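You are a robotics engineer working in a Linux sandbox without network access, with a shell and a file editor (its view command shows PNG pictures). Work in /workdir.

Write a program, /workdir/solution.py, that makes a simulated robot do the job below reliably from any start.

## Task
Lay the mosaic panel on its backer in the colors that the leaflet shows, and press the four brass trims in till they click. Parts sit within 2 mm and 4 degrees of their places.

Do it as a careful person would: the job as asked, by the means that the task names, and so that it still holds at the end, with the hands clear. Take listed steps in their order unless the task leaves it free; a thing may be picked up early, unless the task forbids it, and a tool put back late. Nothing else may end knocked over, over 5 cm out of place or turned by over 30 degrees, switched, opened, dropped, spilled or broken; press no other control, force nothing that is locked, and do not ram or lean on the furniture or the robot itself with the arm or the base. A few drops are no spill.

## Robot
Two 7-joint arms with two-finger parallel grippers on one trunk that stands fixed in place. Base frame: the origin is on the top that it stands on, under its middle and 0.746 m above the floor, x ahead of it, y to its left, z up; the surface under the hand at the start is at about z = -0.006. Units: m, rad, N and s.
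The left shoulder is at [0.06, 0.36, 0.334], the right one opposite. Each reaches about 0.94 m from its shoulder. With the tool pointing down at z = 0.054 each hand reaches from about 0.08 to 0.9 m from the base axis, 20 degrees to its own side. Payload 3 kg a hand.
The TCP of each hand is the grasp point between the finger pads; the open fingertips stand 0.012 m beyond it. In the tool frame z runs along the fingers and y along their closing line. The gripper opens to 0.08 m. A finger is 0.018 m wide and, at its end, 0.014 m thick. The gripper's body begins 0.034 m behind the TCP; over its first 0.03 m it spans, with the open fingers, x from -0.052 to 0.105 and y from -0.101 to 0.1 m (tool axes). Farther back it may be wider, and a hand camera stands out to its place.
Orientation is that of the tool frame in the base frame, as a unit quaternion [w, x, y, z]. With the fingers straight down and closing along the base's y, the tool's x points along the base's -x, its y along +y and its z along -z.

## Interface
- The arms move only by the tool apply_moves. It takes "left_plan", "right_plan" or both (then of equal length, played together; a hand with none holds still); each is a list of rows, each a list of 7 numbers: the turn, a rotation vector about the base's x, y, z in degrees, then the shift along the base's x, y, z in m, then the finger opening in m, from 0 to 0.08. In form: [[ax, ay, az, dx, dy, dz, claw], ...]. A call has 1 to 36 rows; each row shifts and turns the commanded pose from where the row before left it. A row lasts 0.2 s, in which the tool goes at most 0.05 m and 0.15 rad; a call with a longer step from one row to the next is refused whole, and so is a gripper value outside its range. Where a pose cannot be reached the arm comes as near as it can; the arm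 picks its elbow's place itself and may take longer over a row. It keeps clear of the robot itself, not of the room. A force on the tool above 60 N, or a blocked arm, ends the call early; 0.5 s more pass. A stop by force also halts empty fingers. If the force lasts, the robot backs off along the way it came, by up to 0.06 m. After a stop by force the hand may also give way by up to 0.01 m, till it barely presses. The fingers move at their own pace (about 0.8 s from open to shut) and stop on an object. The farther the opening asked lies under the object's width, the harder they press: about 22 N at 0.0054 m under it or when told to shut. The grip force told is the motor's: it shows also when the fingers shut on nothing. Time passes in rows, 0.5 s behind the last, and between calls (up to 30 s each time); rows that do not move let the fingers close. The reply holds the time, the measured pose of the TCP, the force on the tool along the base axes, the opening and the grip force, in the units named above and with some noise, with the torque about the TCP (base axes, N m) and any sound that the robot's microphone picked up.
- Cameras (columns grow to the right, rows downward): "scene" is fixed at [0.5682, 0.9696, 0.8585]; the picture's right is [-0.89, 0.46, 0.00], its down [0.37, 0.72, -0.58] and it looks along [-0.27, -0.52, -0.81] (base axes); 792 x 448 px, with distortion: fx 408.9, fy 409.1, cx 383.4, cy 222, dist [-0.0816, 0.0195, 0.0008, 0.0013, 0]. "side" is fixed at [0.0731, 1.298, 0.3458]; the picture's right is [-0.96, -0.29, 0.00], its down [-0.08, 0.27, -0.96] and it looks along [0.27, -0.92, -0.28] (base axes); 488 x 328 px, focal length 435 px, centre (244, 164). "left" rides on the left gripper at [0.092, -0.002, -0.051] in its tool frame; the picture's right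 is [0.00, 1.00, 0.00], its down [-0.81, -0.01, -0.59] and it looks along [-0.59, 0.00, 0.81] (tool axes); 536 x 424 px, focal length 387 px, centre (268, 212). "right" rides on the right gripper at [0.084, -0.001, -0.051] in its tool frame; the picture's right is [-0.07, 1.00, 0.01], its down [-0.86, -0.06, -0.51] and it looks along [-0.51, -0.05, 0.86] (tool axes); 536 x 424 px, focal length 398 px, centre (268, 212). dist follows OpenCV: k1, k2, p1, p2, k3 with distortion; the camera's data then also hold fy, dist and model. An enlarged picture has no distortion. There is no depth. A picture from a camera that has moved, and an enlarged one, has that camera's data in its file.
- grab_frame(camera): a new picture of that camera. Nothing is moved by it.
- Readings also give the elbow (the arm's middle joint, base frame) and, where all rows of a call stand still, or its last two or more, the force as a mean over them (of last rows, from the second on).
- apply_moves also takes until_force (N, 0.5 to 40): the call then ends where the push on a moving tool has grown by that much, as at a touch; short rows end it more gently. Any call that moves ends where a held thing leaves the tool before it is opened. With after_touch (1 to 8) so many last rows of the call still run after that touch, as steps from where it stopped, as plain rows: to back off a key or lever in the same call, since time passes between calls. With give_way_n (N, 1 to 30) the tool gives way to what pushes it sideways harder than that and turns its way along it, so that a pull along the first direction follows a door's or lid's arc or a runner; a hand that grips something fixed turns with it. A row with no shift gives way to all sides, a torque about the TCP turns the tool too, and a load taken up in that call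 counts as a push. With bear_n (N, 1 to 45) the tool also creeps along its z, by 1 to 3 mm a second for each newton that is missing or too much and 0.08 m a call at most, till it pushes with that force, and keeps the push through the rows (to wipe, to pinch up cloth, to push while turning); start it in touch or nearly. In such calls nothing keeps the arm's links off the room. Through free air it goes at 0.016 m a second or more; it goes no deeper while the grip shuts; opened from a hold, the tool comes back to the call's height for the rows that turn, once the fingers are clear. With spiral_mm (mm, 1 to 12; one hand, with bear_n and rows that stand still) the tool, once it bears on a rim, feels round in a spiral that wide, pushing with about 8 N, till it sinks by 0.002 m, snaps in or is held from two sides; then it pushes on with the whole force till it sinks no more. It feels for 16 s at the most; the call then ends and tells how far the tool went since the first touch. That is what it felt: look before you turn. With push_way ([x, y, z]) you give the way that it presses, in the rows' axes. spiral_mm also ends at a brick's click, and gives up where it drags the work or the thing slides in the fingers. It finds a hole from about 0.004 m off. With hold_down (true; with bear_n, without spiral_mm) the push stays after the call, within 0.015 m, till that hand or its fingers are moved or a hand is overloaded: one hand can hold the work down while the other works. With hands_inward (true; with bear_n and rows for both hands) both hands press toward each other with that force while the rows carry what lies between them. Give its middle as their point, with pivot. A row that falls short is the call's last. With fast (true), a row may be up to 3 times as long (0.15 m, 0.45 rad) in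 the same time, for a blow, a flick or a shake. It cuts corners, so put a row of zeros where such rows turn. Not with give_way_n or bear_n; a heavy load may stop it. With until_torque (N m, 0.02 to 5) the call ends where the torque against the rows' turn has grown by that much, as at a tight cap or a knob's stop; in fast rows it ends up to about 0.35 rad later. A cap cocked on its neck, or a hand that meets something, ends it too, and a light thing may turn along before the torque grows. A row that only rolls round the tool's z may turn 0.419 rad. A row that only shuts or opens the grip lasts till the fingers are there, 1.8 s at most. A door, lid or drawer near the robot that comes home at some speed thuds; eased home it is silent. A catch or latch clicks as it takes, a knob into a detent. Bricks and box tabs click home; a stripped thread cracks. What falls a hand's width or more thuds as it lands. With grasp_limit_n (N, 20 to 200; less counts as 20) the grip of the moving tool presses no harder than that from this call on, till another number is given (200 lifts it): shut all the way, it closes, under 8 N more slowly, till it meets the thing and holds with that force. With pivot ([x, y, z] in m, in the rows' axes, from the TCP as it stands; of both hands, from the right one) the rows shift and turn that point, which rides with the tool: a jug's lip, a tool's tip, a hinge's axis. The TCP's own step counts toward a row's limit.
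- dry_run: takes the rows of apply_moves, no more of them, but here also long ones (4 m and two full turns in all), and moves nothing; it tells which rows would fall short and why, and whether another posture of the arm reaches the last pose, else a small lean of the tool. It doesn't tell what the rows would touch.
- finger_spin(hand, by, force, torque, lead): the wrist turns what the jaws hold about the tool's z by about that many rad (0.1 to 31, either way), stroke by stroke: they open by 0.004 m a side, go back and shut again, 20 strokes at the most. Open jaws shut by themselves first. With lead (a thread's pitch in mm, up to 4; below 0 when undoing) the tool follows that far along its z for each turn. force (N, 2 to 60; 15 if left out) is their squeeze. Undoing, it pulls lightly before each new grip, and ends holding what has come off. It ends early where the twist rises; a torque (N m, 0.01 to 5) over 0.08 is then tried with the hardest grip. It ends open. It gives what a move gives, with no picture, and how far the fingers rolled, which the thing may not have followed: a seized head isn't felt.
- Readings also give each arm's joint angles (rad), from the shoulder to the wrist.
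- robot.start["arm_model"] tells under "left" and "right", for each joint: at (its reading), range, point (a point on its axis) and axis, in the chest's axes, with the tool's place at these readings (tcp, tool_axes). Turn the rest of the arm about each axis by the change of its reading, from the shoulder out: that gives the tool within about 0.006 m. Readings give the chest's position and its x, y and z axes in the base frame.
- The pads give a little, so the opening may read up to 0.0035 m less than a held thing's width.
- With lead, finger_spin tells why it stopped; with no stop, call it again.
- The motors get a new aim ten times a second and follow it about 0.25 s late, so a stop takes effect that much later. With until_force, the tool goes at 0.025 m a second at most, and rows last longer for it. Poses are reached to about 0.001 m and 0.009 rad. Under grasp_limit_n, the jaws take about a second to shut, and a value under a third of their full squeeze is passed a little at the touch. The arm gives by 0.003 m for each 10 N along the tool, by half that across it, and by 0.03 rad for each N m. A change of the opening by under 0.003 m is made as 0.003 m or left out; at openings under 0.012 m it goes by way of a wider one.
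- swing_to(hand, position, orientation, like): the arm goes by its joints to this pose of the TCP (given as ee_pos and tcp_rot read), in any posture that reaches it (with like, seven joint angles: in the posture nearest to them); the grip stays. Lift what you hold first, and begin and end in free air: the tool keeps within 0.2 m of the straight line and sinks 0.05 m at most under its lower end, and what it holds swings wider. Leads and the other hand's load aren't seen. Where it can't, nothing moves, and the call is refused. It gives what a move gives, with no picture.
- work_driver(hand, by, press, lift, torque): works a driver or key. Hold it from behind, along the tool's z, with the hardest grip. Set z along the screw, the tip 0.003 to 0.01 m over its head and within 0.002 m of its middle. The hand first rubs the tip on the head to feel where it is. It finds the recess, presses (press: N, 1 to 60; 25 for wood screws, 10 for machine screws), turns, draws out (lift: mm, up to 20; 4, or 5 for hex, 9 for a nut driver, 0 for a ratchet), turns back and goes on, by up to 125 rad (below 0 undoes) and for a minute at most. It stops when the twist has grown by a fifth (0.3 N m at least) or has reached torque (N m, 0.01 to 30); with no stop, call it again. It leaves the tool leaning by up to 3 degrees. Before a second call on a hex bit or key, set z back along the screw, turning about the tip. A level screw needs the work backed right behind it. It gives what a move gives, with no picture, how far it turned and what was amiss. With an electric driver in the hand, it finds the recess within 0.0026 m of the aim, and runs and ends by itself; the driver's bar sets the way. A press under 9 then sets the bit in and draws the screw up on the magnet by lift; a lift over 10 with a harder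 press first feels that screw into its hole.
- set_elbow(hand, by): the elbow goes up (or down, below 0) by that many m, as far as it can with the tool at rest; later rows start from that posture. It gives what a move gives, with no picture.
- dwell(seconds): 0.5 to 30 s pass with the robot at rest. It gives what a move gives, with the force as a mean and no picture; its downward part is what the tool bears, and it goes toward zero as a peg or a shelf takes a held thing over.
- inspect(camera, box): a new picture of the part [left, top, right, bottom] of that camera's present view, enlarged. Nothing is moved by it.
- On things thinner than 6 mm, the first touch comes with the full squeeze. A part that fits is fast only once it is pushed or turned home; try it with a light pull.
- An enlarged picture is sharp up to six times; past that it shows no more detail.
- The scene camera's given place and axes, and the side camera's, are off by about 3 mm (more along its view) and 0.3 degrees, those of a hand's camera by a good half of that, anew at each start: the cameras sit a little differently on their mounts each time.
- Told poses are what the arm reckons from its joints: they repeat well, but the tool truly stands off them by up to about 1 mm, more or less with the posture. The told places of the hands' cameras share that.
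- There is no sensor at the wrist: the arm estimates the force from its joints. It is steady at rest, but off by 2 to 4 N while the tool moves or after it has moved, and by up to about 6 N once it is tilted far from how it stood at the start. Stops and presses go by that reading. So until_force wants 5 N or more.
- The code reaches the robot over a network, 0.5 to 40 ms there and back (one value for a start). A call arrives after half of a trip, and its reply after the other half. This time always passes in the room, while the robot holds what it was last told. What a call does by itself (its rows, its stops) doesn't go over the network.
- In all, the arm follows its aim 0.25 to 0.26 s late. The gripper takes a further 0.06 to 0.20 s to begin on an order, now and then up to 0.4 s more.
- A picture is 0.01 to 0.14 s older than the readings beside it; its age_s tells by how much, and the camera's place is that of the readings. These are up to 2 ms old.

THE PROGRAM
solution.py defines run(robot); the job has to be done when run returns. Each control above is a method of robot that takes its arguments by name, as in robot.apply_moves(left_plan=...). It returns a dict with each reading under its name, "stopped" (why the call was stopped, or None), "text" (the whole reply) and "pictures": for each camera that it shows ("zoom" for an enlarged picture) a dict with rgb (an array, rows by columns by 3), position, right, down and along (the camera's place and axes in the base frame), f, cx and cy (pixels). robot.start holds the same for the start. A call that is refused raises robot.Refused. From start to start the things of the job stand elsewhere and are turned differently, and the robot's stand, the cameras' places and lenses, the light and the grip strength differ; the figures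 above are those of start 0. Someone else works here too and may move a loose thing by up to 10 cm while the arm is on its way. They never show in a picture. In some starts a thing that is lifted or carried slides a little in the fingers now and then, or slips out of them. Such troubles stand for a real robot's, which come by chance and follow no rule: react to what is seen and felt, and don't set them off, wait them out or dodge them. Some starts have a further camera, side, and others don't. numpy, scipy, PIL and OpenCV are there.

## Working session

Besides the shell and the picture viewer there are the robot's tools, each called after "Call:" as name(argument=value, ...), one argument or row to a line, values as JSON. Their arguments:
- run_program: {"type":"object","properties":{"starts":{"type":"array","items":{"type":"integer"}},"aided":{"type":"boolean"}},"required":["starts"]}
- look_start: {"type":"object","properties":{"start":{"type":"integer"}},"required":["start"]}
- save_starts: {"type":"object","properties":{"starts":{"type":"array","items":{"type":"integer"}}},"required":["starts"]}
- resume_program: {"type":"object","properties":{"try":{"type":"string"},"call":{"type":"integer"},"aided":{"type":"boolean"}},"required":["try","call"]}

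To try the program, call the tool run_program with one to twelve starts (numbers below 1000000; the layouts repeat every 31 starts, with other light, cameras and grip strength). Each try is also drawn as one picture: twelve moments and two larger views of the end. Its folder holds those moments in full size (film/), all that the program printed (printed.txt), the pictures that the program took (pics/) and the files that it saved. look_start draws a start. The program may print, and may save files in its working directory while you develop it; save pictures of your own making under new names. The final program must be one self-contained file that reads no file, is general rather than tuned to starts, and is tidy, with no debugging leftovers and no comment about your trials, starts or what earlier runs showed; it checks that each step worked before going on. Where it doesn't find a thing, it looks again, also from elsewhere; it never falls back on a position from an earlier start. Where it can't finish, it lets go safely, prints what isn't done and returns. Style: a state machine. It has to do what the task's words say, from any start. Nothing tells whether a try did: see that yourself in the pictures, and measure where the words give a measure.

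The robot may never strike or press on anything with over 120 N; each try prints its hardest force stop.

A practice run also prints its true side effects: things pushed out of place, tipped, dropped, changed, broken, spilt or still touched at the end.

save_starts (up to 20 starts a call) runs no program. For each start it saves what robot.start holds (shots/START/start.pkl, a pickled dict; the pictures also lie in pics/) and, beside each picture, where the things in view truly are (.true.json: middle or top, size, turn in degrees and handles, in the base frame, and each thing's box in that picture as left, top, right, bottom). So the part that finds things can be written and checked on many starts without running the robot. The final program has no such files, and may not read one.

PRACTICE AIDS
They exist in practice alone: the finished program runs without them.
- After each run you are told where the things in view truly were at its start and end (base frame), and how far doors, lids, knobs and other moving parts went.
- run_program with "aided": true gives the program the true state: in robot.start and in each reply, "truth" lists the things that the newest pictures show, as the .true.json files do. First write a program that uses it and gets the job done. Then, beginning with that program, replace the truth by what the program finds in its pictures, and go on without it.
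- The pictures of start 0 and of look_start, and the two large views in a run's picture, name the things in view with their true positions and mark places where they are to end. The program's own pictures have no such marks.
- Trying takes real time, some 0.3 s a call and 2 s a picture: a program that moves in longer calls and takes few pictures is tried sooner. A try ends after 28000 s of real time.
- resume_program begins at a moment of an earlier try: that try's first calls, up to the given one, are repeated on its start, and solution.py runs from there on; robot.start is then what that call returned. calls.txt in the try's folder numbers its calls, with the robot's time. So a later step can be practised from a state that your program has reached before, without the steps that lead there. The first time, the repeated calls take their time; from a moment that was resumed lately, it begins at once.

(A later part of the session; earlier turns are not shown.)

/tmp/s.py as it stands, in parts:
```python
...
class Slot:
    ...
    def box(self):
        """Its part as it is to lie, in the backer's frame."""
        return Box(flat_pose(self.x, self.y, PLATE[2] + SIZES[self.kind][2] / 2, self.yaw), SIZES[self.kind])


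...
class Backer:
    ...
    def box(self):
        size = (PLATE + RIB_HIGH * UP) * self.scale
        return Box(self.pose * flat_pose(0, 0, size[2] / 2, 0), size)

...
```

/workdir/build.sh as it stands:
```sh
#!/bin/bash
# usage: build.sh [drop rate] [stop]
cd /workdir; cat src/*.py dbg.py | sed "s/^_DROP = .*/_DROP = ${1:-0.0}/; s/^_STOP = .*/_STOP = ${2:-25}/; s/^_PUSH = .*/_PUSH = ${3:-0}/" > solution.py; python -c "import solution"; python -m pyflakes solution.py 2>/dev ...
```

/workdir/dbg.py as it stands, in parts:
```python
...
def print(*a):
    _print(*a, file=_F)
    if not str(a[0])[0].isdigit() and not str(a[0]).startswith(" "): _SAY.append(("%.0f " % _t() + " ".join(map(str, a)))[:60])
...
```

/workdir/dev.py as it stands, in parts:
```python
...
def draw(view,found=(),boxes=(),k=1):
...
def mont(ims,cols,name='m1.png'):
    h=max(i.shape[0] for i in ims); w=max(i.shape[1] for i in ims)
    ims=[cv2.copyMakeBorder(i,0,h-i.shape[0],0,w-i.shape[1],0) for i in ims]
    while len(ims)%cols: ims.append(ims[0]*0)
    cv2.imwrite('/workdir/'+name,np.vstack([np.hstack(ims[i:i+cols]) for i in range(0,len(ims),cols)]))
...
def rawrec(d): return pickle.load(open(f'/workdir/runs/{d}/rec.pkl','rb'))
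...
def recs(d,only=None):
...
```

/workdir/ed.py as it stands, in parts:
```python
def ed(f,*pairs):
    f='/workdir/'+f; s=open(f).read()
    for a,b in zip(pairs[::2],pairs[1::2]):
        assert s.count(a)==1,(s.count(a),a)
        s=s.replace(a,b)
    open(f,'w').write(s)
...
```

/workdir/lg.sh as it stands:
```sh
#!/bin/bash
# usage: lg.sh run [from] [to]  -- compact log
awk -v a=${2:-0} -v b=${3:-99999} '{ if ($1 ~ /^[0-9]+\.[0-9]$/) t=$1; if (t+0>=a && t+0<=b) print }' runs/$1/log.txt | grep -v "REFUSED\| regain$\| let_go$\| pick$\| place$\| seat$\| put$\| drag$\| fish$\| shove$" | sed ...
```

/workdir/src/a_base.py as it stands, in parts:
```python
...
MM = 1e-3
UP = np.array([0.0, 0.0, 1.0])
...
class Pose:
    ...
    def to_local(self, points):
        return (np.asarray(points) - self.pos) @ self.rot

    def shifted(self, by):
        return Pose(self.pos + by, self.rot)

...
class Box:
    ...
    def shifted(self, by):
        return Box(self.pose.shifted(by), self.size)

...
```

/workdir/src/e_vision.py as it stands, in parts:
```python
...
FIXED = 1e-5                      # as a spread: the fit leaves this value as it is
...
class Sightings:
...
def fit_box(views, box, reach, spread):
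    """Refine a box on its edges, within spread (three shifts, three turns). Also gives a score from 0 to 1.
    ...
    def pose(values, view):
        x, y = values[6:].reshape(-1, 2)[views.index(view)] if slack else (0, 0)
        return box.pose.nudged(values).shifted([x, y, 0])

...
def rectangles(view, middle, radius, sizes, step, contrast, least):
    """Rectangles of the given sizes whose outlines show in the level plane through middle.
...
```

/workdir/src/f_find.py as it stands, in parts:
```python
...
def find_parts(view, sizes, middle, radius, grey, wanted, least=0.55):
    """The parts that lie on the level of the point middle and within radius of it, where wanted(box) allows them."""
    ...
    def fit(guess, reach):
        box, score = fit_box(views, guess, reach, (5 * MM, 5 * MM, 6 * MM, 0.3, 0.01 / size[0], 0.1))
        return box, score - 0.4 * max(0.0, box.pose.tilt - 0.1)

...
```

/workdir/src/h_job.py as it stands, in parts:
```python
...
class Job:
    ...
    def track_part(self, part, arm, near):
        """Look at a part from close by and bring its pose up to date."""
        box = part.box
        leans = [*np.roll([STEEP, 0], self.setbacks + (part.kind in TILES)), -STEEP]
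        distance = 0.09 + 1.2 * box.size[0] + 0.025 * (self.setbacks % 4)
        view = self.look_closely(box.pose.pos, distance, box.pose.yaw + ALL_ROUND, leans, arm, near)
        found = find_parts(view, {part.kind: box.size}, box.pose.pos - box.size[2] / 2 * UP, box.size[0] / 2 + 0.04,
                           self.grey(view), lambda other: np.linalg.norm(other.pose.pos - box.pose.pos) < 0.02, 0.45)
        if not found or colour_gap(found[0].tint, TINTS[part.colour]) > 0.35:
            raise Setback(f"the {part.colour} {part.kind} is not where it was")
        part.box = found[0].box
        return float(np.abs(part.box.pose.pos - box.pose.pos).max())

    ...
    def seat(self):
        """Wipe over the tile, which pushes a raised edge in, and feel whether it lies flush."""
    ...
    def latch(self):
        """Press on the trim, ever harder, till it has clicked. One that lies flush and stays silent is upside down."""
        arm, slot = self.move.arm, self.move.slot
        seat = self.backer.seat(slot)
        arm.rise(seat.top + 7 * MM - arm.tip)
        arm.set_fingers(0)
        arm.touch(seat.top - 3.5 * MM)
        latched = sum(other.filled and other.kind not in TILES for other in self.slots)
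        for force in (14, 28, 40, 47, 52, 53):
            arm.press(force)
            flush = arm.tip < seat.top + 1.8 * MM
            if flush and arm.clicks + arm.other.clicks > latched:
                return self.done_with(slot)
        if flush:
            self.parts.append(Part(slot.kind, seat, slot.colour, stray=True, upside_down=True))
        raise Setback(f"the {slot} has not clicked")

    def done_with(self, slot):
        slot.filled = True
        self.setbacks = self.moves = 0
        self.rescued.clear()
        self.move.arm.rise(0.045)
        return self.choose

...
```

View /workdir/m1.png

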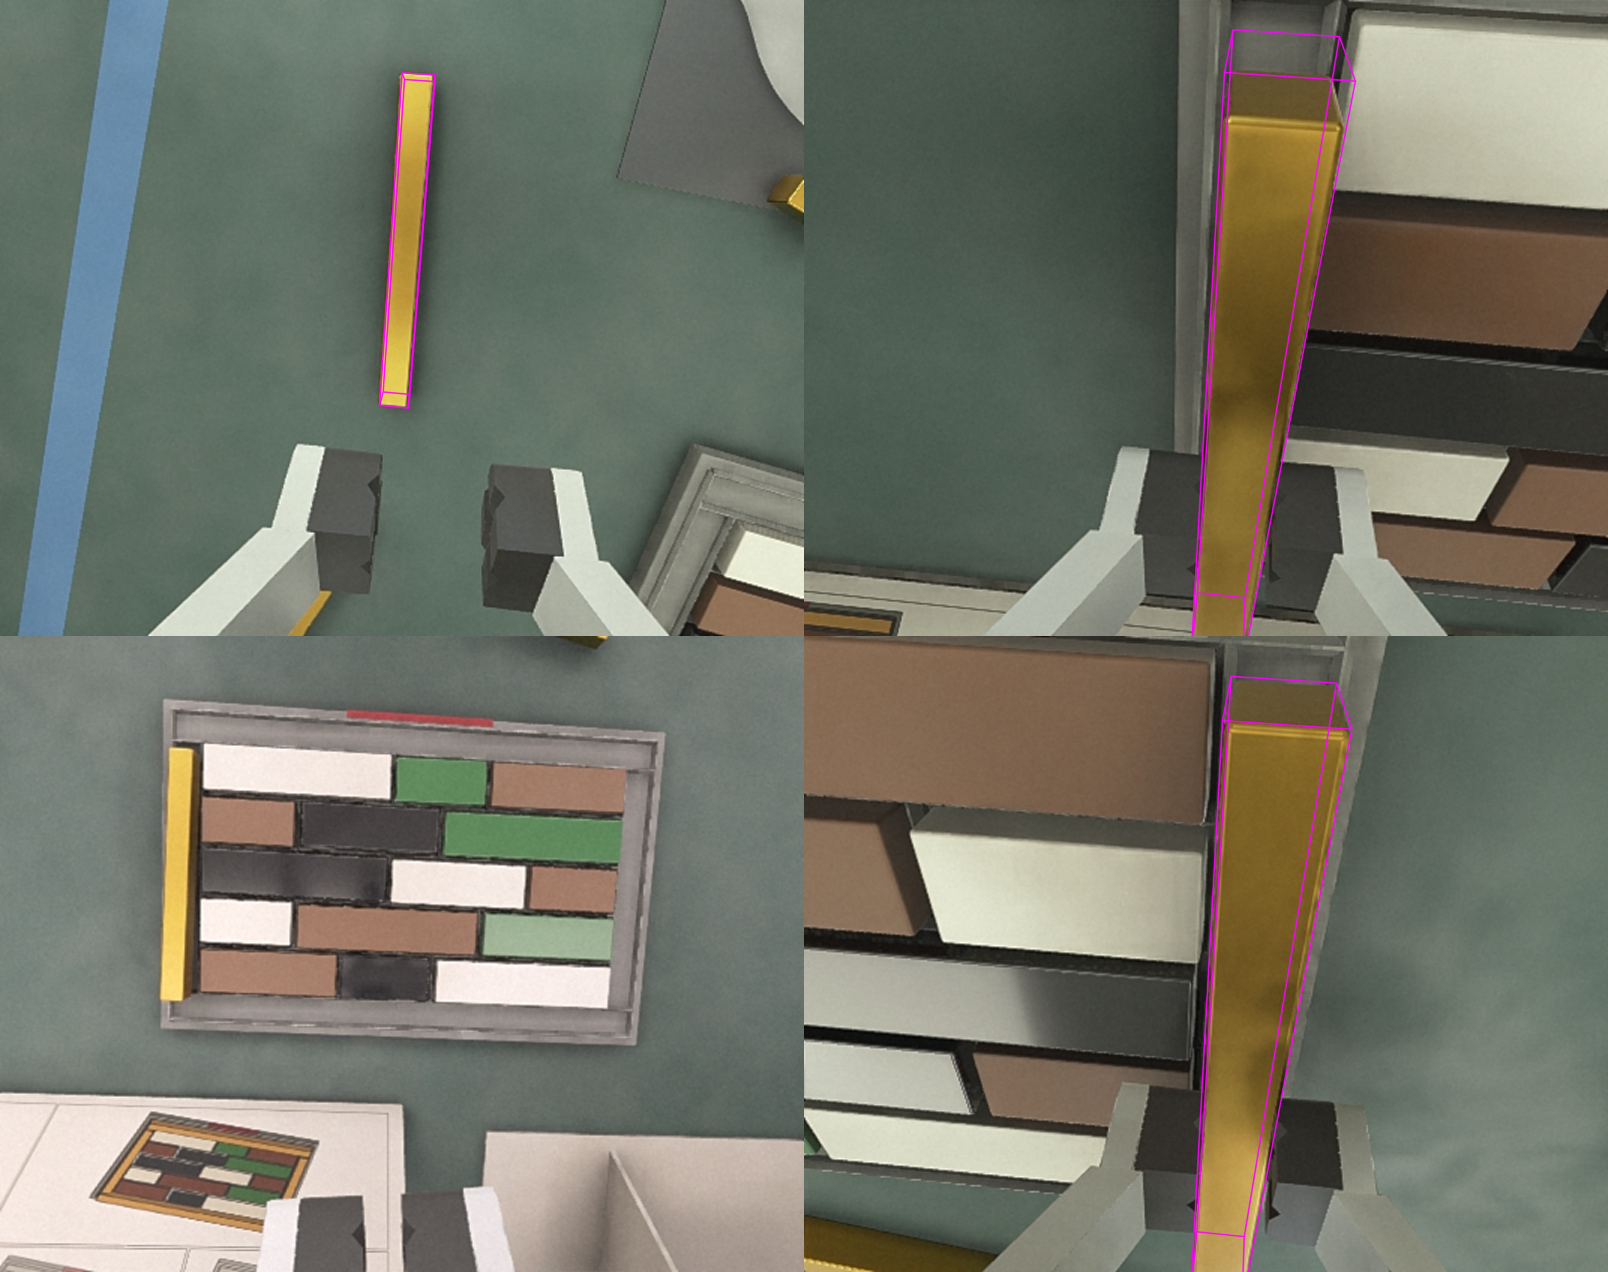

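```bash
cd /workdir && sed -n 1,276p src/e_vision.py
```

```text
# --------------------------------------------------------------------------
# Vision
# --------------------------------------------------------------------------

FIXED = 1e-5                      # as a spread: the fit leaves this value as it is

# Lightness and two hues. The hues count more, as a glossy black tile can be just as light as the mat.
TONES = np.array([[0.6, 0.6, 0.6], [3.2, -3.2, 0.0], [0.8, 0.8, -1.6]]) / 110

# The plates under the arms. They may cover some of a part that lies close by.
ARM_PLATES = [Box(flat_pose(0.06, side * 0.36, -0.018, 0), np.array([0.2, 0.2, 0.04])) for side in (-1, 1)]


def pick_pixels(image, pixels):
    """Bilinear look-up of an array of pixel positions."""
    at = (pixels - 0.5).astype(np.float32).reshape(-1, pixels.shape[-2], 2)
    found = cv2.remap(image, at, None, cv2.INTER_LINEAR, borderMode=cv2.BORDER_REPLICATE)
    return found.reshape(*pixels.shape[:-1], *image.shape[2:])


def camera_pose(picture):
    axes = np.stack([picture["right"], picture["down"], picture["along"]], 1)
    return Pose(np.array(picture["position"], float), Rotation.from_matrix(axes).as_matrix())


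class View:
    """A picture of a hand camera, with the camera's pose and the boxes that block its sight."""

    def __init__(self, picture, mount, blockers):
        self.rgb = picture["rgb"].astype(np.float32)
        self.tones = cv2.GaussianBlur(cv2.transform(self.rgb, TONES), (0, 0), 0.6)
        self.told = camera_pose(picture)
        self.pose = self.told * mount
        self.focal, self.centre = picture["f"], np.array([picture["cx"], picture["cy"]])
        self.shape = np.array(self.rgb.shape[1::-1])
        self.blockers = [*blockers, *ARM_PLATES]

    def project(self, points):
        local = self.pose.to_local(points)
        return self.centre + self.focal * local[..., :2] / np.maximum(local[..., 2:], 1e-3)

    def sees(self, points, blockers=()):
        pixels = self.project(points)
        seen = np.all((pixels > 3) & (pixels < self.shape - 3), -1)
        for box in (*self.blockers, *blockers):
            seen &= ~box.hides(self.pose.pos, points)
        return seen

    def colours(self, points):
        return pick_pixels(self.rgb, self.project(points))

    def usual_colour(self, points, blockers=()):
        """The median colour of those of the points that are in sight, or None."""
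        seen = self.sees(points, blockers)
        return np.median(self.colours(points)[seen], 0) + 1 if seen.sum() > 8 else None

    def greenness(self, points):
        """A picture that is 1 where it is as green as at the points, and 0 where it is grey or redder."""
        mat = self.usual_colour(points)
        rgb = np.log(cv2.GaussianBlur(self.rgb, (0, 0), 0.6) / (128 if mat is None else mat) + 0.1)
        return np.clip(1 + (rgb[..., 1] - rgb[..., 0]) / 0.2, 0, 1)


def pieces(start, end, length, trim, beside=((0, 0, 0),)):
    """A line, less trim at both ends, cut into pieces.

    Each is a row of its middle, its half vector and the offsets of four edges that run along it.
    """
    span = np.linalg.norm(end - start)
    way = (end - start) / span
    count = max(1, int(round((span - 2 * trim) / length)))
    half = (span - 2 * trim) / count / 2
    rows = np.tile(np.vstack([start, way * half, np.resize(beside, (4, 3))]), (count, 1, 1))
    rows[:, 0] += way * (trim + half * (2 * np.arange(count)[:, None] + 1))
    return rows


@dataclass
class Sightings:
    """Where pieces of a model's lines were found in a view."""
    view: View
    points: np.ndarray       # in the model's frame
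    ways: np.ndarray         # along the line, in the model's frame
    normals: np.ndarray      # across the line, in the picture
    pixels: np.ndarray
    weights: np.ndarray
    reach: np.ndarray        # how far it was looked for, in pixels

    def misses(self, points):
        return np.sum((self.view.project(points) - self.pixels) * self.normals, 1)

    def trust(self, misses):
        scatter = np.maximum(0.5, self.reach / 4)
        return self.weights / scatter ** 2 / (1 + (0.6 * misses / scatter) ** 2) ** 2


def sight(view, pose, lines, reach, blockers, scale=1.0, greenness=None):
    """Look across each piece of a model for its pattern of edges, whichever of their sides is the lighter.

    With greenness, only an edge counts that is greener on the right of its line.
    """
    ends = pose.to_world((lines[:, :1] + np.linspace(-1, 1, 7)[:, None] * lines[:, 1:2]) * scale)
    beside = pose.to_world((lines[:, :1] + lines[:, 2:]) * scale)
    seen = view.sees(np.concatenate([ends[:, ::6], beside], 1), blockers).all(1)
    if not seen.any():
        return None
    lines, ends = lines[seen], ends[seen]
    along = view.project(ends)
    normals = (along[:, -1] - along[:, 0])[:, ::-1] * [1, -1]
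    normals /= np.linalg.norm(normals, axis=1, keepdims=True) + 1e-9
    shifts = np.sum((view.project(beside[seen]) - along[:, 3:4]) * normals[:, None], 2)
    reach = np.clip(reach * view.focal / view.pose.to_local(ends[:, 3])[:, 2], 1.5, 30)

    span = np.ceil(reach.max() + np.abs(shifts).max()) + 4
    across = np.arange(-span - 0.75, span + 0.8, 0.5)[:, None] * normals[:, None, None]
    profile = pick_pixels(view.tones if greenness is None else greenness, along[:, :, None] + across).mean(1)
    steps = profile[:, :-3] - profile[:, 3:]
    contrast = np.linalg.norm(steps, axis=2) if greenness is None else np.maximum(steps, 0)
    offsets = np.arange(-np.ceil(reach.max()) - 1, np.ceil(reach.max()) + 1.1, 0.5)
    row = np.arange(len(lines))
    where = np.broadcast_arrays(row[:, None, None], 2 * (shifts[..., None] + offsets + span))
    response = ndimage.map_coordinates(contrast / (contrast + 0.3), where, order=1).mean(1)

    inner = response[:, 1:-1]
    peaks = (inner >= response[:, :-2]) & (inner > response[:, 2:]) & (np.abs(offsets[1:-1]) <= reach[:, None])
    best = np.argmax(peaks * inner * np.exp(-0.3 * (offsets[1:-1] / reach[:, None]) ** 2), 1) + 1
    before, peak, after = response[row, best - 1], response[row, best], response[row, best + 1]
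    found = offsets[best] + 0.25 * np.clip((after - before) / (2 * peak - before - after + 1e-9), -1, 1)
    weights = peaks.any(1) * peak ** 2 / (peak ** 2 + 0.13 ** 2)
    return Sightings(view, lines[:, 0], lines[:, 1], normals, along[:, 3] + found[:, None] * normals, weights, reach)


def fit_lines(look, misses, spread, reach):
    """Robust least squares for values that are expected within spread of zero.

    look(values, width) sights a model, in ever narrower bands; misses(values, sightings) compares it with them.
    Returns the values and, of the pieces last sighted, their middles, their ways and how well they agree (0 to 1).
    """
    values, stiffness, found = np.zeros(len(spread)), np.asarray(spread, float) ** -2, []
    for width in np.geomspace(reach, MM, 2 + int(np.ceil(1.5 * np.log2(reach / MM)))):
        found = [sightings for sightings in look(values, width) if sightings]
        if not found:
            return values, np.zeros((1, 3)), np.zeros((1, 3)), np.zeros(1)
        for _ in range(3):
            each = misses(values, found)
            now, weights = np.concatenate(each), np.concatenate([s.trust(m) for s, m in zip(found, each)])
            slope = np.stack([np.concatenate(misses(values + 1e-5 * unit, found)) - now
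                              for unit in np.eye(len(values))], 1) / 1e-5
            gram = slope.T @ (weights[:, None] * slope) + np.diag(stiffness)
            values = values - np.linalg.solve(gram, slope.T @ (weights * now) + stiffness * values)
    results = [(s.points, s.ways, s.weights * np.exp(-(m / np.maximum(1.2, 0.6 * s.reach)) ** 4))
               for s, m in zip(found, misses(values, found))]
    return values, *map(np.concatenate, zip(*results))


def fit_score(agreement, groups):
    """From 0 to 1: half of it tells how well all pieces agree, half how well the worst group of them does."""
    return float(agreement.mean() + min(agreement[group].mean() if group.any() else 0.5 for group in groups)) / 2


def backer_outline(eye, top_only):
    """Pieces of the backer's outline as an eye (given in the backer's frame) sees it, less the red mark."""
    edges = []
    for axis, side in itertools.product((0, 1), (-1, 1)):
        out = side * np.eye(3)[axis]
        way, half = np.cross(UP, out) * PLATE / 2, PLATE[axis] / 2
        profile = ((half - BEVEL, 0), (half, BEVEL), (half, PLATE[2] - BEVEL), (half - BEVEL, PLATE[2]),
                   (FIELD[axis] / 2 + CHANNEL + RIB_CREST / 2, PLATE[2] + RIB_HIGH))
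        far, high = max(profile[2 * top_only:], key=lambda corner: (corner[0] - eye @ out) / (eye[2] - corner[1]))
        edges.append(pieces(far * out + high * UP - way, far * out + high * UP + way, 5 * MM, 8 * MM))
    edges = np.concatenate(edges)
    return edges[(np.abs(edges[:, 0, 0]) > MARK / 2 + 5 * MM) | (edges[:, 0, 1] > 0)]


def rib_edges(slots, eye):
    """Pieces of the ribs that an eye (given in the backer's frame) sees from one side."""
    edges = []
    for start, end in np.pad(rib_lines(slots), ((0, 0), (0, 0), (0, 1)), constant_values=PLATE[2] + RIB_HIGH):
        out = np.cross(end - start, UP) / np.linalg.norm(end - start)
        slant = (eye - start) @ out / (eye - start)[2]
        if abs(slant) > 0.2:
            out *= np.sign(slant) / 2
            foot = out * RIB_THICK - RIB_HIGH * UP
            edges.append(pieces(start, end, 7 * MM, 2.5 * MM,
                                (foot, foot + RIB_WALL * UP, out * RIB_CREST, -out * RIB_CREST)))
    return np.concatenate(edges)


def box_edges(box, eye):
    """Pieces of the upper edges of a level box, with the lower ones that an eye can see."""
    edges, size = [], box.size - 0.6 * BEVEL
    for axis, side in itertools.product((0, 1), (-1, 1)):
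        out, way = side * box.pose.rot[:, axis], box.pose.rot[:, 1 - axis] * size[1 - axis] / 2
        rim = box.pose.pos + (out * size[axis] + UP * size[2]) / 2
        shows_side = (eye - rim) @ out > 0.15 * (eye - rim)[2]
        edges.append(pieces(rim - way, rim + way, max(4 * MM, size[1 - axis] / 9), 1.8 * MM,
                            (0 * UP, -size * UP * shows_side)))
    return np.concatenate(edges)


def sight_backer(view, backer, slots, width, blockers):
    """In a wide band, look for the backer's outline against the mat; in a narrow one, for its rim, ribs and parts."""
    eye = backer.pose.to_local(view.pose.pos) / backer.scale
    laid = [slot for slot in slots if slot.filled]
    hiding = [*blockers, *(backer.seat(slot).grown((MM / 2, MM / 2, -MM / 2)) for slot in laid)]
    if width > 1.7 * MM:
        lines, greenness = [backer_outline(eye, False)], view.greenness(backer.ring(12 * MM))
    else:
        lines, greenness = [backer_outline(eye, True)] + [rib_edges(slots, eye)] * bool(slots), None
        lines += [box_edges(slot.box, slot.box.pose.pos + UP) for slot in laid]
    return sight(view, backer.pose, np.concatenate(lines), width, hiding, backer.scale, greenness)


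def fit_backer(view, backer, slots, blockers, reach, spread):
    """Refine the backer on its edges, within spread (shift, height, yaw, scale). Also gives a score from 0 to 1."""
    shift, height, yaw, scale = spread

    def look(values, width):
        return [sight_backer(view, backer.changed(values), slots, width, blockers)]

    def misses(values, found):
        return [s.misses(backer.changed(values).to_world(s.points)) for s in found]

    values, _, ways, agreement = fit_lines(look, misses, [shift, shift, height, yaw, scale], reach)
    return backer.changed(values), fit_score(agreement, ways.T[:2] != 0)


def follow_backer(view, backer, slots):
    """The best fit of the backer in a view of the whole, after it may have slid or turned a little."""
    fits = [fit_backer(view, backer.changed([0, by, 0, 0, 0]), slots, [], reach, (reach, FIXED, 8 * reach, FIXED))
            for reach in (4 * MM, 12 * MM) for by in (0, -reach, reach)]
    return max(fits, key=lambda fit: fit[1])


def locate_backer(view, backer, slots, blockers):
    """The best fit of the backer in a close view. Its ribs show as sheaves of lines, so several starts are tried."""
    def fit(shift):
        return fit_backer(view, backer.changed([*shift, 0, 0, 0]), slots, blockers, 1.6 * MM, (2 * MM, MM, 0.01, FIXED))

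    for steps in (range(-1, 2), range(-3, 4)):
        best = max(map(fit, itertools.product(np.multiply(steps, 2.2 * MM), repeat=2)), key=lambda result: result[1])
        if best[1] > 0.84:
            break
    return best


def fit_box(views, box, reach, spread):
    """Refine a box on its edges, within spread (three shifts, three turns). Also gives a score from 0 to 1.

    Several views may differ a little on where it lies.
    """
    own, slack = Box(flat_pose(0, 0, 0, 0), box.size), [0.2 * MM] * 2 * len(views) if len(views) > 1 else []

    def pose(values, view):
        x, y = values[6:].reshape(-1, 2)[views.index(view)] if slack else (0, 0)
        return box.pose.nudged(values).shifted([x, y, 0])

    def look(values, width):
        poses = [(view, pose(values, view)) for view in views]
        return [sight(view, at, box_edges(own, at.to_local(view.pose.pos)), width, []) for view, at in poses]

    def misses(values, found):
        return [s.misses(pose(values, s.view).to_world(s.points)) for s in found]

    values, points, _, agreement = fit_lines(look, misses, [*spread, *slack], reach)
    sides = (points / (box.size - BEVEL)).T[:2]
    return Box(box.pose.nudged(values), box.size), fit_score(agreement, np.vstack([sides, -sides]) > 0.5)


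def fit_held(view, box):
    """A part in the fingers, where it may have slid down, and its score. Its place is a mean of sight and grip."""
    fits = [fit_box([view], box.shifted(-by * MM * UP), 2 * MM, (2 * MM, MM, MM, 0.003, 0.003, 0.005))
            for by in (0, 2.5, 5)]
    seen, score = max(fits, key=lambda fit: fit[1] - 25 * np.linalg.norm(fit[0].pose.pos - box.pose.pos))
    return seen.shifted((box.pose.pos - seen.pose.pos) * [0.4, 0.4, 0]), score
```

```bash
cd /workdir && sed -n 302,380p src/e_vision.py; grep -n "def find_parts" -A40 src/f_find.py | head -70; cat > t100.py <<'E'
from dev import *
V=recs('048_start96',[75])
v=V[0]; box=v.part
print(v.pose.pos,box.pose.pos,box.size)
ims=[]
for d in (0,-5,5):
    b,s=fit_box([v],box.shifted(box.pose.rot[:,0]*d*MM),3*MM,(5*MM,5*MM,1e-4,1e-3,1e-3,0.1))
    print(d,s,box.pose.to_local(b.pose.pos)/MM)
    ims.append(draw(v,boxes=[b],k=4)[150:1150,950:1250])
ims.append(draw(v,k=4)[150:1150,950:1250])
mont(ims,4)
E
python t100.py
```

```text
            side = cv2.blur(sides, (int(0.9 * long) | 1, 1))
            four = [np.roll(end, long // 2, 1), np.roll(end, long // 2 - long, 1),
                    np.roll(side, wide // 2, 0), np.roll(side, wide // 2 - wide, 0)]
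            crossing = cv2.dilate(end, np.ones((1, max(1, long - 9))))
            score = np.minimum.reduce(four) / 2 + sum(four) / 8 - 0.15 * crossing
            score[:, :long // 2] = score[:, -long // 2:] = 0
            score = cv2.warpAffine(score, warp, (size, size), flags=cv2.WARP_INVERSE_MAP | cv2.INTER_NEAREST)
            better = score > best[key][0]
            best[key][0][better], best[key][1][better] = score[better], np.radians(degrees)
    found = []
    for key, (score, yaw) in best.items():
        for row, column in np.argwhere((score > least) & (score >= ndimage.maximum_filter(score, 7))):
            found.append((float(score[row, column]), key, Pose(points[row, column], turn_z(float(yaw[row, column])))))
    return sorted(found, key=lambda item: -item[0])


def aim_point(view, height):
    """Where the middle of the picture meets the level plane at that height."""
    way = view.pose.rot[:, 2]
    return view.pose.pos + way * (height - view.pose.pos[2]) / way[2]


def mark_contrast(view, backer):
    """How much redder the rim of the backer is at the place of the mark than beside it."""
    strip = grid(flat_pose(0, 3 * MM - PLATE[1] / 2, PLATE[2], 0), FIELD[0] / 2, 6 * MM, MM)
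    red, green, blue = np.log(view.colours(backer.to_world(strip)) + 10).transpose(2, 0, 1)
    redness, x = (red - green - np.abs(green - blue) / 2).max(0), np.abs(strip[0, :, 0])
    return np.percentile(redness[x < 0.4 * MARK], 30) - np.percentile(redness[x > 0.6 * MARK], 70)


def mat_contrast(view, backer):
    """How much greener it is just outside the backer's rim than just inside, on the second worst of its sides."""
    outside, inside = (np.log(view.colours(backer.ring(by)) + 10) @ [-1, 1, 0] for by in (8 * MM, -6 * MM))
    return np.sort(np.median(outside - inside, 0))[1]


def find_backer(view, table, scales, slots):
    """The backer in a view from high above, or None: a rectangle that is less green than the mat, with a red mark."""
    sizes = {scale: PLATE * scale for scale in scales}
    for _, scale, pose in rectangles(view, aim_point(view, table + PLATE[2]), 0.4, sizes, 3.5 * MM, 0.5, 0.2)[:30]:
        guess = Backer(pose.raised(-PLATE[2]), scale)
        if view.sees(guess.ring(10 * MM)).mean() > 0.9 and mat_contrast(view, guess) > 0.05:
            backer, score = fit_backer(view, guess, [], [], 7 * MM, (0.01, FIXED, 0.05, FIXED + np.std(scales)))
            backer = max(backer, backer.changed([0, 0, 0, np.pi, 0]), key=lambda way: mark_contrast(view, way))
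            if backer.laid(slots):
                backer, score = follow_backer(view, backer, slots)
            if score > 0.5 and mark_contrast(view, backer) > 0.25:
                return backer
    return None


def calibrate(views, backer, spread):
    """A hand camera's true mount and the backer, from that camera's views of the backer out of several poses."""
    shift, height, yaw, scale = spread

    def mount(values):
        return Pose(values[5:8], turn(values[8:11]))

    def settle(values):
        for view, slack in zip(views, values[11:].reshape(-1, 6)):
            view.pose = (view.told * mount(values)).nudged(slack)
        return backer.changed(values)

    def look(values, width):
        at = settle(values)
        return [sight_backer(view, at, [], width, []) for view in views]

    def misses(values, found):
        at = settle(values)
        return [s.misses(at.to_world(s.points)) for s in found]

    spread = ([shift, shift, height, yaw, scale] + [2.5 * MM] * 3 + [0.004] * 3
              + ([0.15 * MM] * 3 + [0.0005] * 3) * len(views))
    values, _, _, agreement = fit_lines(look, misses, spread, 12 * MM)
    if agreement.mean() < 0.6:
        raise Setback("the backer was not seen well enough to gauge the camera")
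    return mount(values), settle(values)


73:def find_parts(view, sizes, middle, radius, grey, wanted, least=0.55):
74-    """The parts that lie on the level of the point middle and within radius of it, where wanted(box) allows them."""
75-    parts, high = [], np.mean([size[2] for size in sizes.values()])
76-    for score, kind, pose in rectangles(view, middle + high * UP, radius, sizes, 2 * MM, 0.12, least):
77-        box = Box(pose.raised(sizes[kind][2] / 2 - high), sizes[kind])
78-        if wanted(box) and all(box.gap(part.box) > -4 * MM for part in parts):
79-            box, fit = fit_box([view], box, 4 * MM, (5 * MM, 5 * MM, FIXED, FIXED, FIXED, 0.1))
80-            colour = top_colour(view, box)
81-            if score + fit > 2.27 * least and colour is not None:
82-                parts.append(Part(kind, box, tint=colour / grey, score=score + fit))
83-    return parts
84-
85-
86-def lying_shapes(view, size, middle, radius):
87-    """Rough boxes, with scores, for a part near a point of the table: on its bottom or side, at several heights."""
88-    eye = view.pose.pos
89-    boxes = [(shape, bottom + shape[2]) for shape in (size, size[[0, 2, 1]]) for bottom in np.arange(4) * 8 * MM]
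90-    nearness = [1 - top / (eye - middle)[2] for _, top in boxes]
91-    outlines = {key: shape / nearness[key] for key, (shape, _) in enumerate(boxes)}
92-    for score, key, pose in rectangles(view, middle, radius, outlines, 2 * MM, 0.12, 0.3):
93-        shape = boxes[key][0]
94-        yield score, Box(Pose(eye + nearness[key] * (pose.pos - eye) - shape[2] / 2 * UP, pose.rot), shape)
95-
96-
97-def can_rest(box, solids, table, slack):
98-    """Whether a box lies on the table or on one of the solids: neither in them nor in the air, give or take slack."""
99-    def sunk(by):
100-        points = grid(box.pose * flat_pose(0, 0, -box.size[2] / 2, 0), *box.size[:2] / 2 - 3 * MM, 3 * MM) - by * UP
101-        return points[..., 2].min() < table or any(solid.contains(points).any() for solid in solids)
102-
103-    return not sunk(-slack) and (sunk(RIB_HIGH) or sunk(RIB_HIGH + slack))
104-
105-
106-def find_stray(views, greys, size, colour, middle, radius, seats, possible):
107-    """A part that may have fallen anyhow, even into one of the seats, out of views from several sides.
108-
109-    Gives its box and a score; possible(box, slack) tells where a part can lie.
110-    """
111-    faces = [top_colour] + [flank_colour] * (colour == "black")      # a glossy black top can look just like the backer
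112-
113-    def likely(box, slack):
[0.1713 0.1871 0.2621] [0.2047 0.1801 0.0079] [0.1385 0.0127 0.0169]
0 0.9659715692253114 [-0.1584 -0.5099 -0.0183]
-5 0.5346777601378585 [-3.9271 -0.512  -0.0045]
5 0.5711996239519527 [ 4.0986 -0.5228 -0.006 ]
```

View /workdir/m1.png

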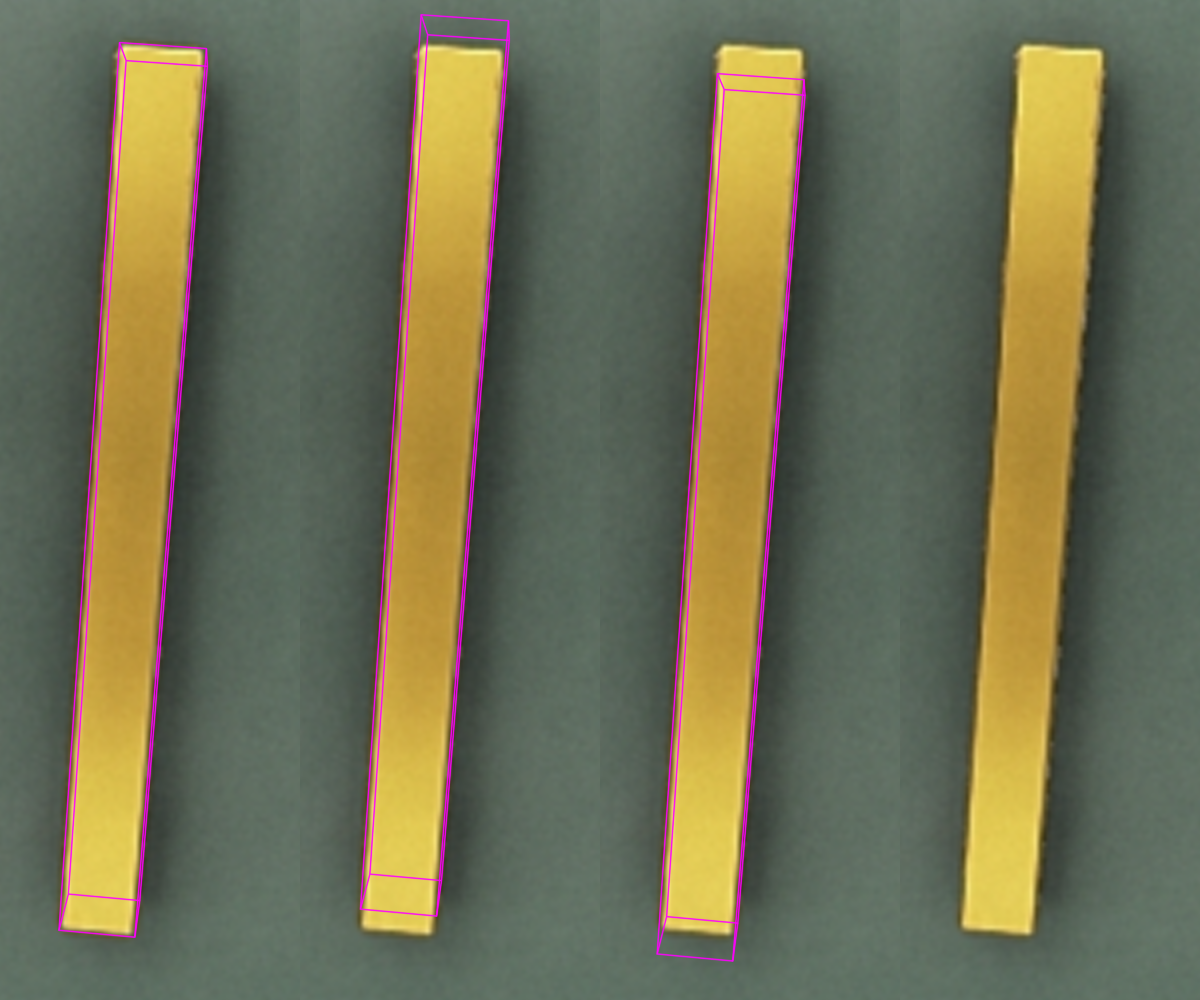

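```bash
cd /workdir && cat > t101.py <<'E'
from dev import *
V=recs('048_start96',[75])
v=V[0]; box=v.part
for score,kind,pose in rectangles(v,box.pose.pos+box.size[2]/2*UP,box.size[0]/2+0.04,{'t':box.size},2*MM,0.12,0.3): print(score,box.pose.to_local(pose.pos)/MM,np.degrees(pose.yaw-box.pose.yaw))
E
python t101.py; cat runs/04[2-8]*/log.txt | awk '/ pick$| drag$/{s="pick"} / place$/{s="place"} /# ?[0-9]+ box|#[0-9]+ box/{ if(s=="pick") print int($3*10)/10}' | sort | uniq -c;  cat runs/04[2-8]*/log.txt | awk '/ pick$| drag$/{s="pick"} / place$/{s="place"} /#[0-9]+ box/{ if(s=="place") print int($3*20)/20}' | sort | uniq -c; ls runs | wc -l; du -sh runs
```

```text
0.8014169335365295 [-3.971   0.4804  8.4598] 0.6017858694114153
      2 0.2
      5 0.3
     11 0.4
     10 0.5
     26 0.6
     41 0.7
     80 0.8
    914 0.9
      4 0.65
    359 0.7
      5 0.8
      6 0.85
    161 0.9
    131 0.95
138
8.0G	runs
```

```bash
cd /workdir && python - <<'E'
import glob,re
import numpy as np
ok=[];bad=[]
for f in sorted(glob.glob('runs/0[34]*/log.txt')):
    L=open(f).read().splitlines()
    for i,l in enumerate(L[:-1]):
        if l.strip().startswith('press') and not L[i+1].strip().startswith(('press','heard')):
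            h=float(l.split()[2])
            if L[i+1].startswith('latch'): bad.append((f[5:-8],h,L[i+1][7:50]))
            else: ok.append(h)
print(len(ok),np.percentile(ok,[0,1,5,25,50,75,95,99,100]))
for b in bad: print(b)
E
cat > t102.py <<'E'
from dev import *
SP=(5*MM,5*MM,FIXED,FIXED,FIXED,0.1)
n=0
for d in sorted(glob.glob('runs/04[2-8]*/rec.pkl')):
    name=d.split('/')[1]; R=rawrec(name)
    idx=[i for i,e in enumerate(R) if e['state'] in('pick','drag') and e['part']]
    if not idx: continue
    for v in recs(R,idx):
        box=v.part
        found=find_parts(v,{'t':box.size},box.pose.pos-box.size[2]/2*UP,box.size[0]/2+0.04,np.ones(3),lambda o:np.linalg.norm(o.pose.pos-box.pose.pos)<0.02,0.45)
        if not found: continue
        n+=1
        b=found[0].box
        fits=[fit_box([v],b.shifted(by*b.pose.rot[:,0]),4*MM,SP) for by in (0,-3*MM,3*MM)]
        c,s=max(fits,key=lambda f:f[1])
        dd=b.pose.to_local(c.pose.pos)/MM
        if np.abs(dd).max()>0.5 or s<0.62:
            t=min([t for t in v.truth or []],key=lambda t:np.linalg.norm(t['centre']-b.pose.pos),default=None)
            print(name,v.n,round(box.size[0]*1000),'%.2f->%.2f'%(fits[0][1],s),dd[:2].round(1),'true',t and (b.pose.to_local(t['centre'])/MM)[:2].round(1),flush=True)
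print(n)
E
timeout 570 python t102.py
```

```text
207 [-1.2   -0.888 -0.5   -0.2    0.     0.2    0.47   0.694  1.6  ]
('037_start18', -0.3, 'the brass short trim of step 7 has not clic')
('037_start18', -0.1, 'the brass short trim of step 7 has not clic')
('037_start18', -0.2, 'the brass short trim of step 7 has not clic')
('037_start18', -0.1, 'the brass short trim of step 7 has not clic')
('041_start18', -0.2, 'the brass long trim of step 8 has not click')
('047_start106', 0.4, 'the brass short trim of step 7 has not clic')
('048_start96', 1.5, 'the brass short trim of step 7 has not clic')
('048_start96', -0.6, 'the brass short trim of step 7 has not clic')
044_start21 27 48 0.60->0.61 [-0. -0.] true [ 0.5 -0. ]
044_start28 28 46 0.53->0.53 [-0. -0.] true [-0.8 -1.8]
044_start29 29 49 0.61->0.61 [0. 0.] true [-0.5  0.3]
044_start29 42 100 0.79->0.79 [ 0.  -0.6] true [-0.4 -0.5]
045_start213 39 47 0.62->0.62 [0. 0.] true [0.2 0.3]
045_start213 67 71 0.41->0.42 [-0.  0.] true [1.  1.4]
045_start222 47 92 0.61->0.61 [0. 0.] true [-0.8 -0. ]
045_start223 61 45 0.37->0.68 [-5.7 -0. ] true [-6.2  7.6]
045_start223 75 45 0.95->0.95 [0.  2.5] true [-0.7  2.5]
046_start68 53 68 0.48->0.73 [7.8 0. ] true [ 8.  -0.2]
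047_start105 54 75 0.57->0.57 [0. 0.] true [-0.6  0.2]
047_start105 56 75 0.61->0.61 [-0.  0.] true [ 0.3 -0.1]
047_start106 55 73 0.42->0.42 [-0. -0.] true [-0.9  1.4]
047_start85 47 94 0.71->0.71 [-2.5  0. ] true [-3.1 -0. ]
047_start95 43 48 0.48->0.49 [-0.  0.] true [0.2 1. ]
048_start223 57 45 0.48->0.67 [-5.9  0. ] true [-6.2  7.4]
048_start223 59 45 0.50->0.66 [-5.8  0. ] true [-6.2  7.9]
048_start238 41 98 0.60->0.60 [-0.  -0.5] true [ 0.7 -0.5]
048_start238 53 73 0.47->0.48 [ 0. -0.] true [ 0.8 -0.5]
048_start241 28 51 0.52->0.57 [-0.  -0.1] true [-0.2  0.5]
048_start246 30 49 0.60->0.60 [ 0. -0.] true [-0.4  0.1]
048_start96 48 104 0.57->0.57 [0. 0.] true [-0.2  0.2]
048_start96 64 77 0.57->0.57 [ 0. -0.] true [0.8 1. ]
048_start96 65 77 0.30->0.30 [1. 0.] true [ 0.7 -0.3]
048_start96 75 139 0.54->0.97 [3.8 0. ] true [158.2 175.3]
1080
```

```bash
cd /workdir && PYTHONPATH=. python - <<'E'
from ed import *
ed('src/e_vision.py','''def fit_held(view, box):''','''def fit_lying(view, box, starts=(0,)):
    """The best fit of a part that lies level, and its score. It is begun at these shifts along the part's length."""
    fits = [fit_box([view], box.shifted(by * box.pose.rot[:, 0]), 4 * MM, (5 * MM, 5 * MM, FIXED, FIXED, FIXED, 0.1))
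            for by in starts]
    return max(fits, key=lambda fit: fit[1])


def fit_held(view, box):''')
ed('src/f_find.py','''fit_box([view], box, 4 * MM, (5 * MM, 5 * MM, FIXED, FIXED, FIXED, 0.1))
            colour''','''fit_lying(view, box)
            colour''')
ed('src/h_job.py','''        part.box = found[0].box
''','''        part.box, _ = fit_lying(view, found[0].box, (0, -3 * MM, 3 * MM))
''','''            flush = arm.tip < seat.top + 1.8 * MM
            if flush and arm.clicks + arm.other.clicks > latched:
                return self.done_with(slot)
        if flush:
''','''            if arm.tip < seat.top + 1.8 * MM and arm.clicks + arm.other.clicks > latched:
                return self.done_with(slot)
        if arm.tip < seat.top + MM:
''')
E
./build.sh; cat > t100.py <<'E'
from dev import *
ims=[]
for name,n in (('048_start223',57),('048_start223',59),('048_start96',65),('045_start213',67),('044_start28',28),('045_start223',75)):
    v=recs(name,[n])[0]; box=v.part
    found=find_parts(v,{'t':box.size},box.pose.pos-box.size[2]/2*UP,box.size[0]/2+0.04,np.ones(3),lambda o:np.linalg.norm(o.pose.pos-box.pose.pos)<0.02,0.45)
    b,s=fit_lying(v,found[0].box,(0,-3*MM,3*MM))
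    ims.append(draw(v,boxes=[b]))
mont(ims,3)
E
python t100.py; ./lg.sh 048_start223 740 900
```

```text
 763.7 CHOOSE right drag None short tile [ 0.169 -0.272] [ 0.116 -0.11 ] lean 19 cost 5.5 cpu 5.5 
 #58 box 0.67 d [-3.3 2.1 0. ] [-0. 0. -8.5]
 771.0 CHOOSE right drag None short tile [ 0.17 -0.277] [ 0.116 -0.11 ] lean 19 cost 5.4 cpu 5.7 
 #59 box 0.50 d [2. 1.6 0. ] [ 0. 0. -8.]
 778.5 CHOOSE right drag None short tile [ 0.17 -0.272] [ 0.117 -0.109] lean 19 cost 5.5 cpu 5.8 
 #60 box 0.65 d [-3.3 2.5 0. ] [-0. 0. -8.3]
 786.1 CHOOSE right drag None short tile [ 0.17 -0.277] [ 0.116 -0.11 ] lean 19 cost 5.5 cpu 6.0 
 #61 box 0.67 d [-3.5 2.6 0. ] [-0. 0. -8.3]
 touch 14.9 over table, 13.6 over lowest
drag: the brown short tile is not where it was
 #63 backer 0.91 d [ 0. 0.2 -0. ] -0.11 deg
 #66 stray brown 45 0.22 ([ 0.354, -0.414, 0.017]), 'yaw 128 tilt 14 h 21')
 true [ 0.168 -0.295 0.005] -87.0 0
 853.9 survey
 parts 8 of 8, cpu 5.4
 885.0 CHOOSE right drag None short tile [ 0.167 -0.294] [ 0.119 -0.107] lean 21 cost 4.5 cpu 7.0 
 #73 box 0.73 d [-0.6 2.9 0. ] [-0. -0. 3.3]
 touch 15.5 over table, 14.2 over lowest
 #74 box 0.97 d [-0.2 0.5 0. ] [0. 0. 1.3]
```

View /workdir/m1.png

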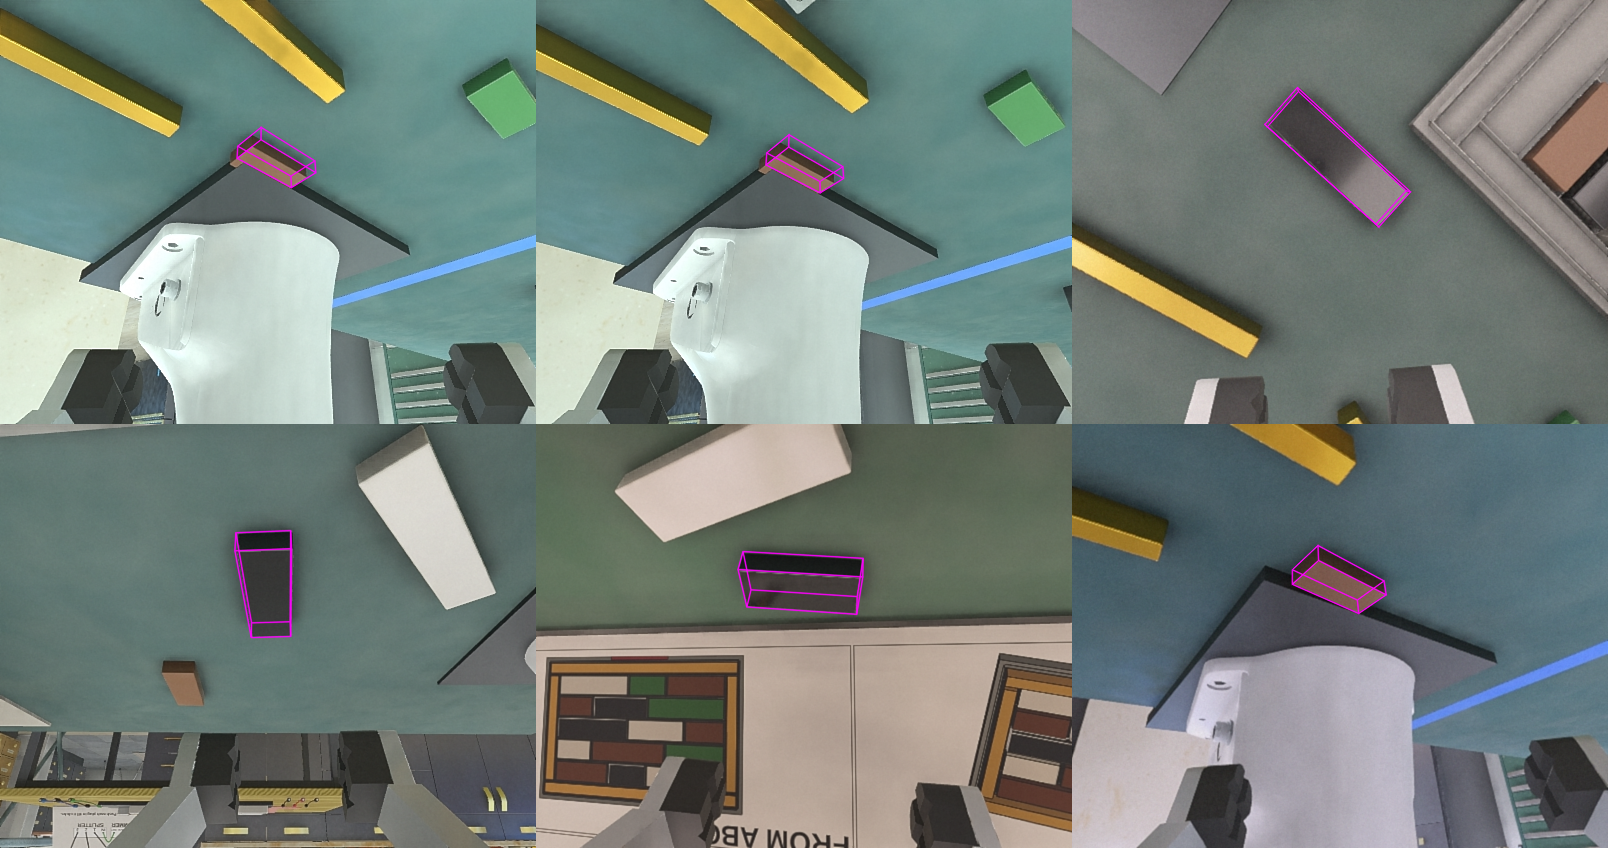

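```bash
cd /workdir && cat src/*.py > solution.py && python -c "import solution" && (python -m pyflakes solution.py 2>&1 | head -5); awk 'length>120' solution.py | head; cp solution.py clean_049.py; wc -l solution.py; grep -n "open(\|pickle\|truth" solution.py
```

```text
python3.13: No module named pyflakes
2237 solution.py
```

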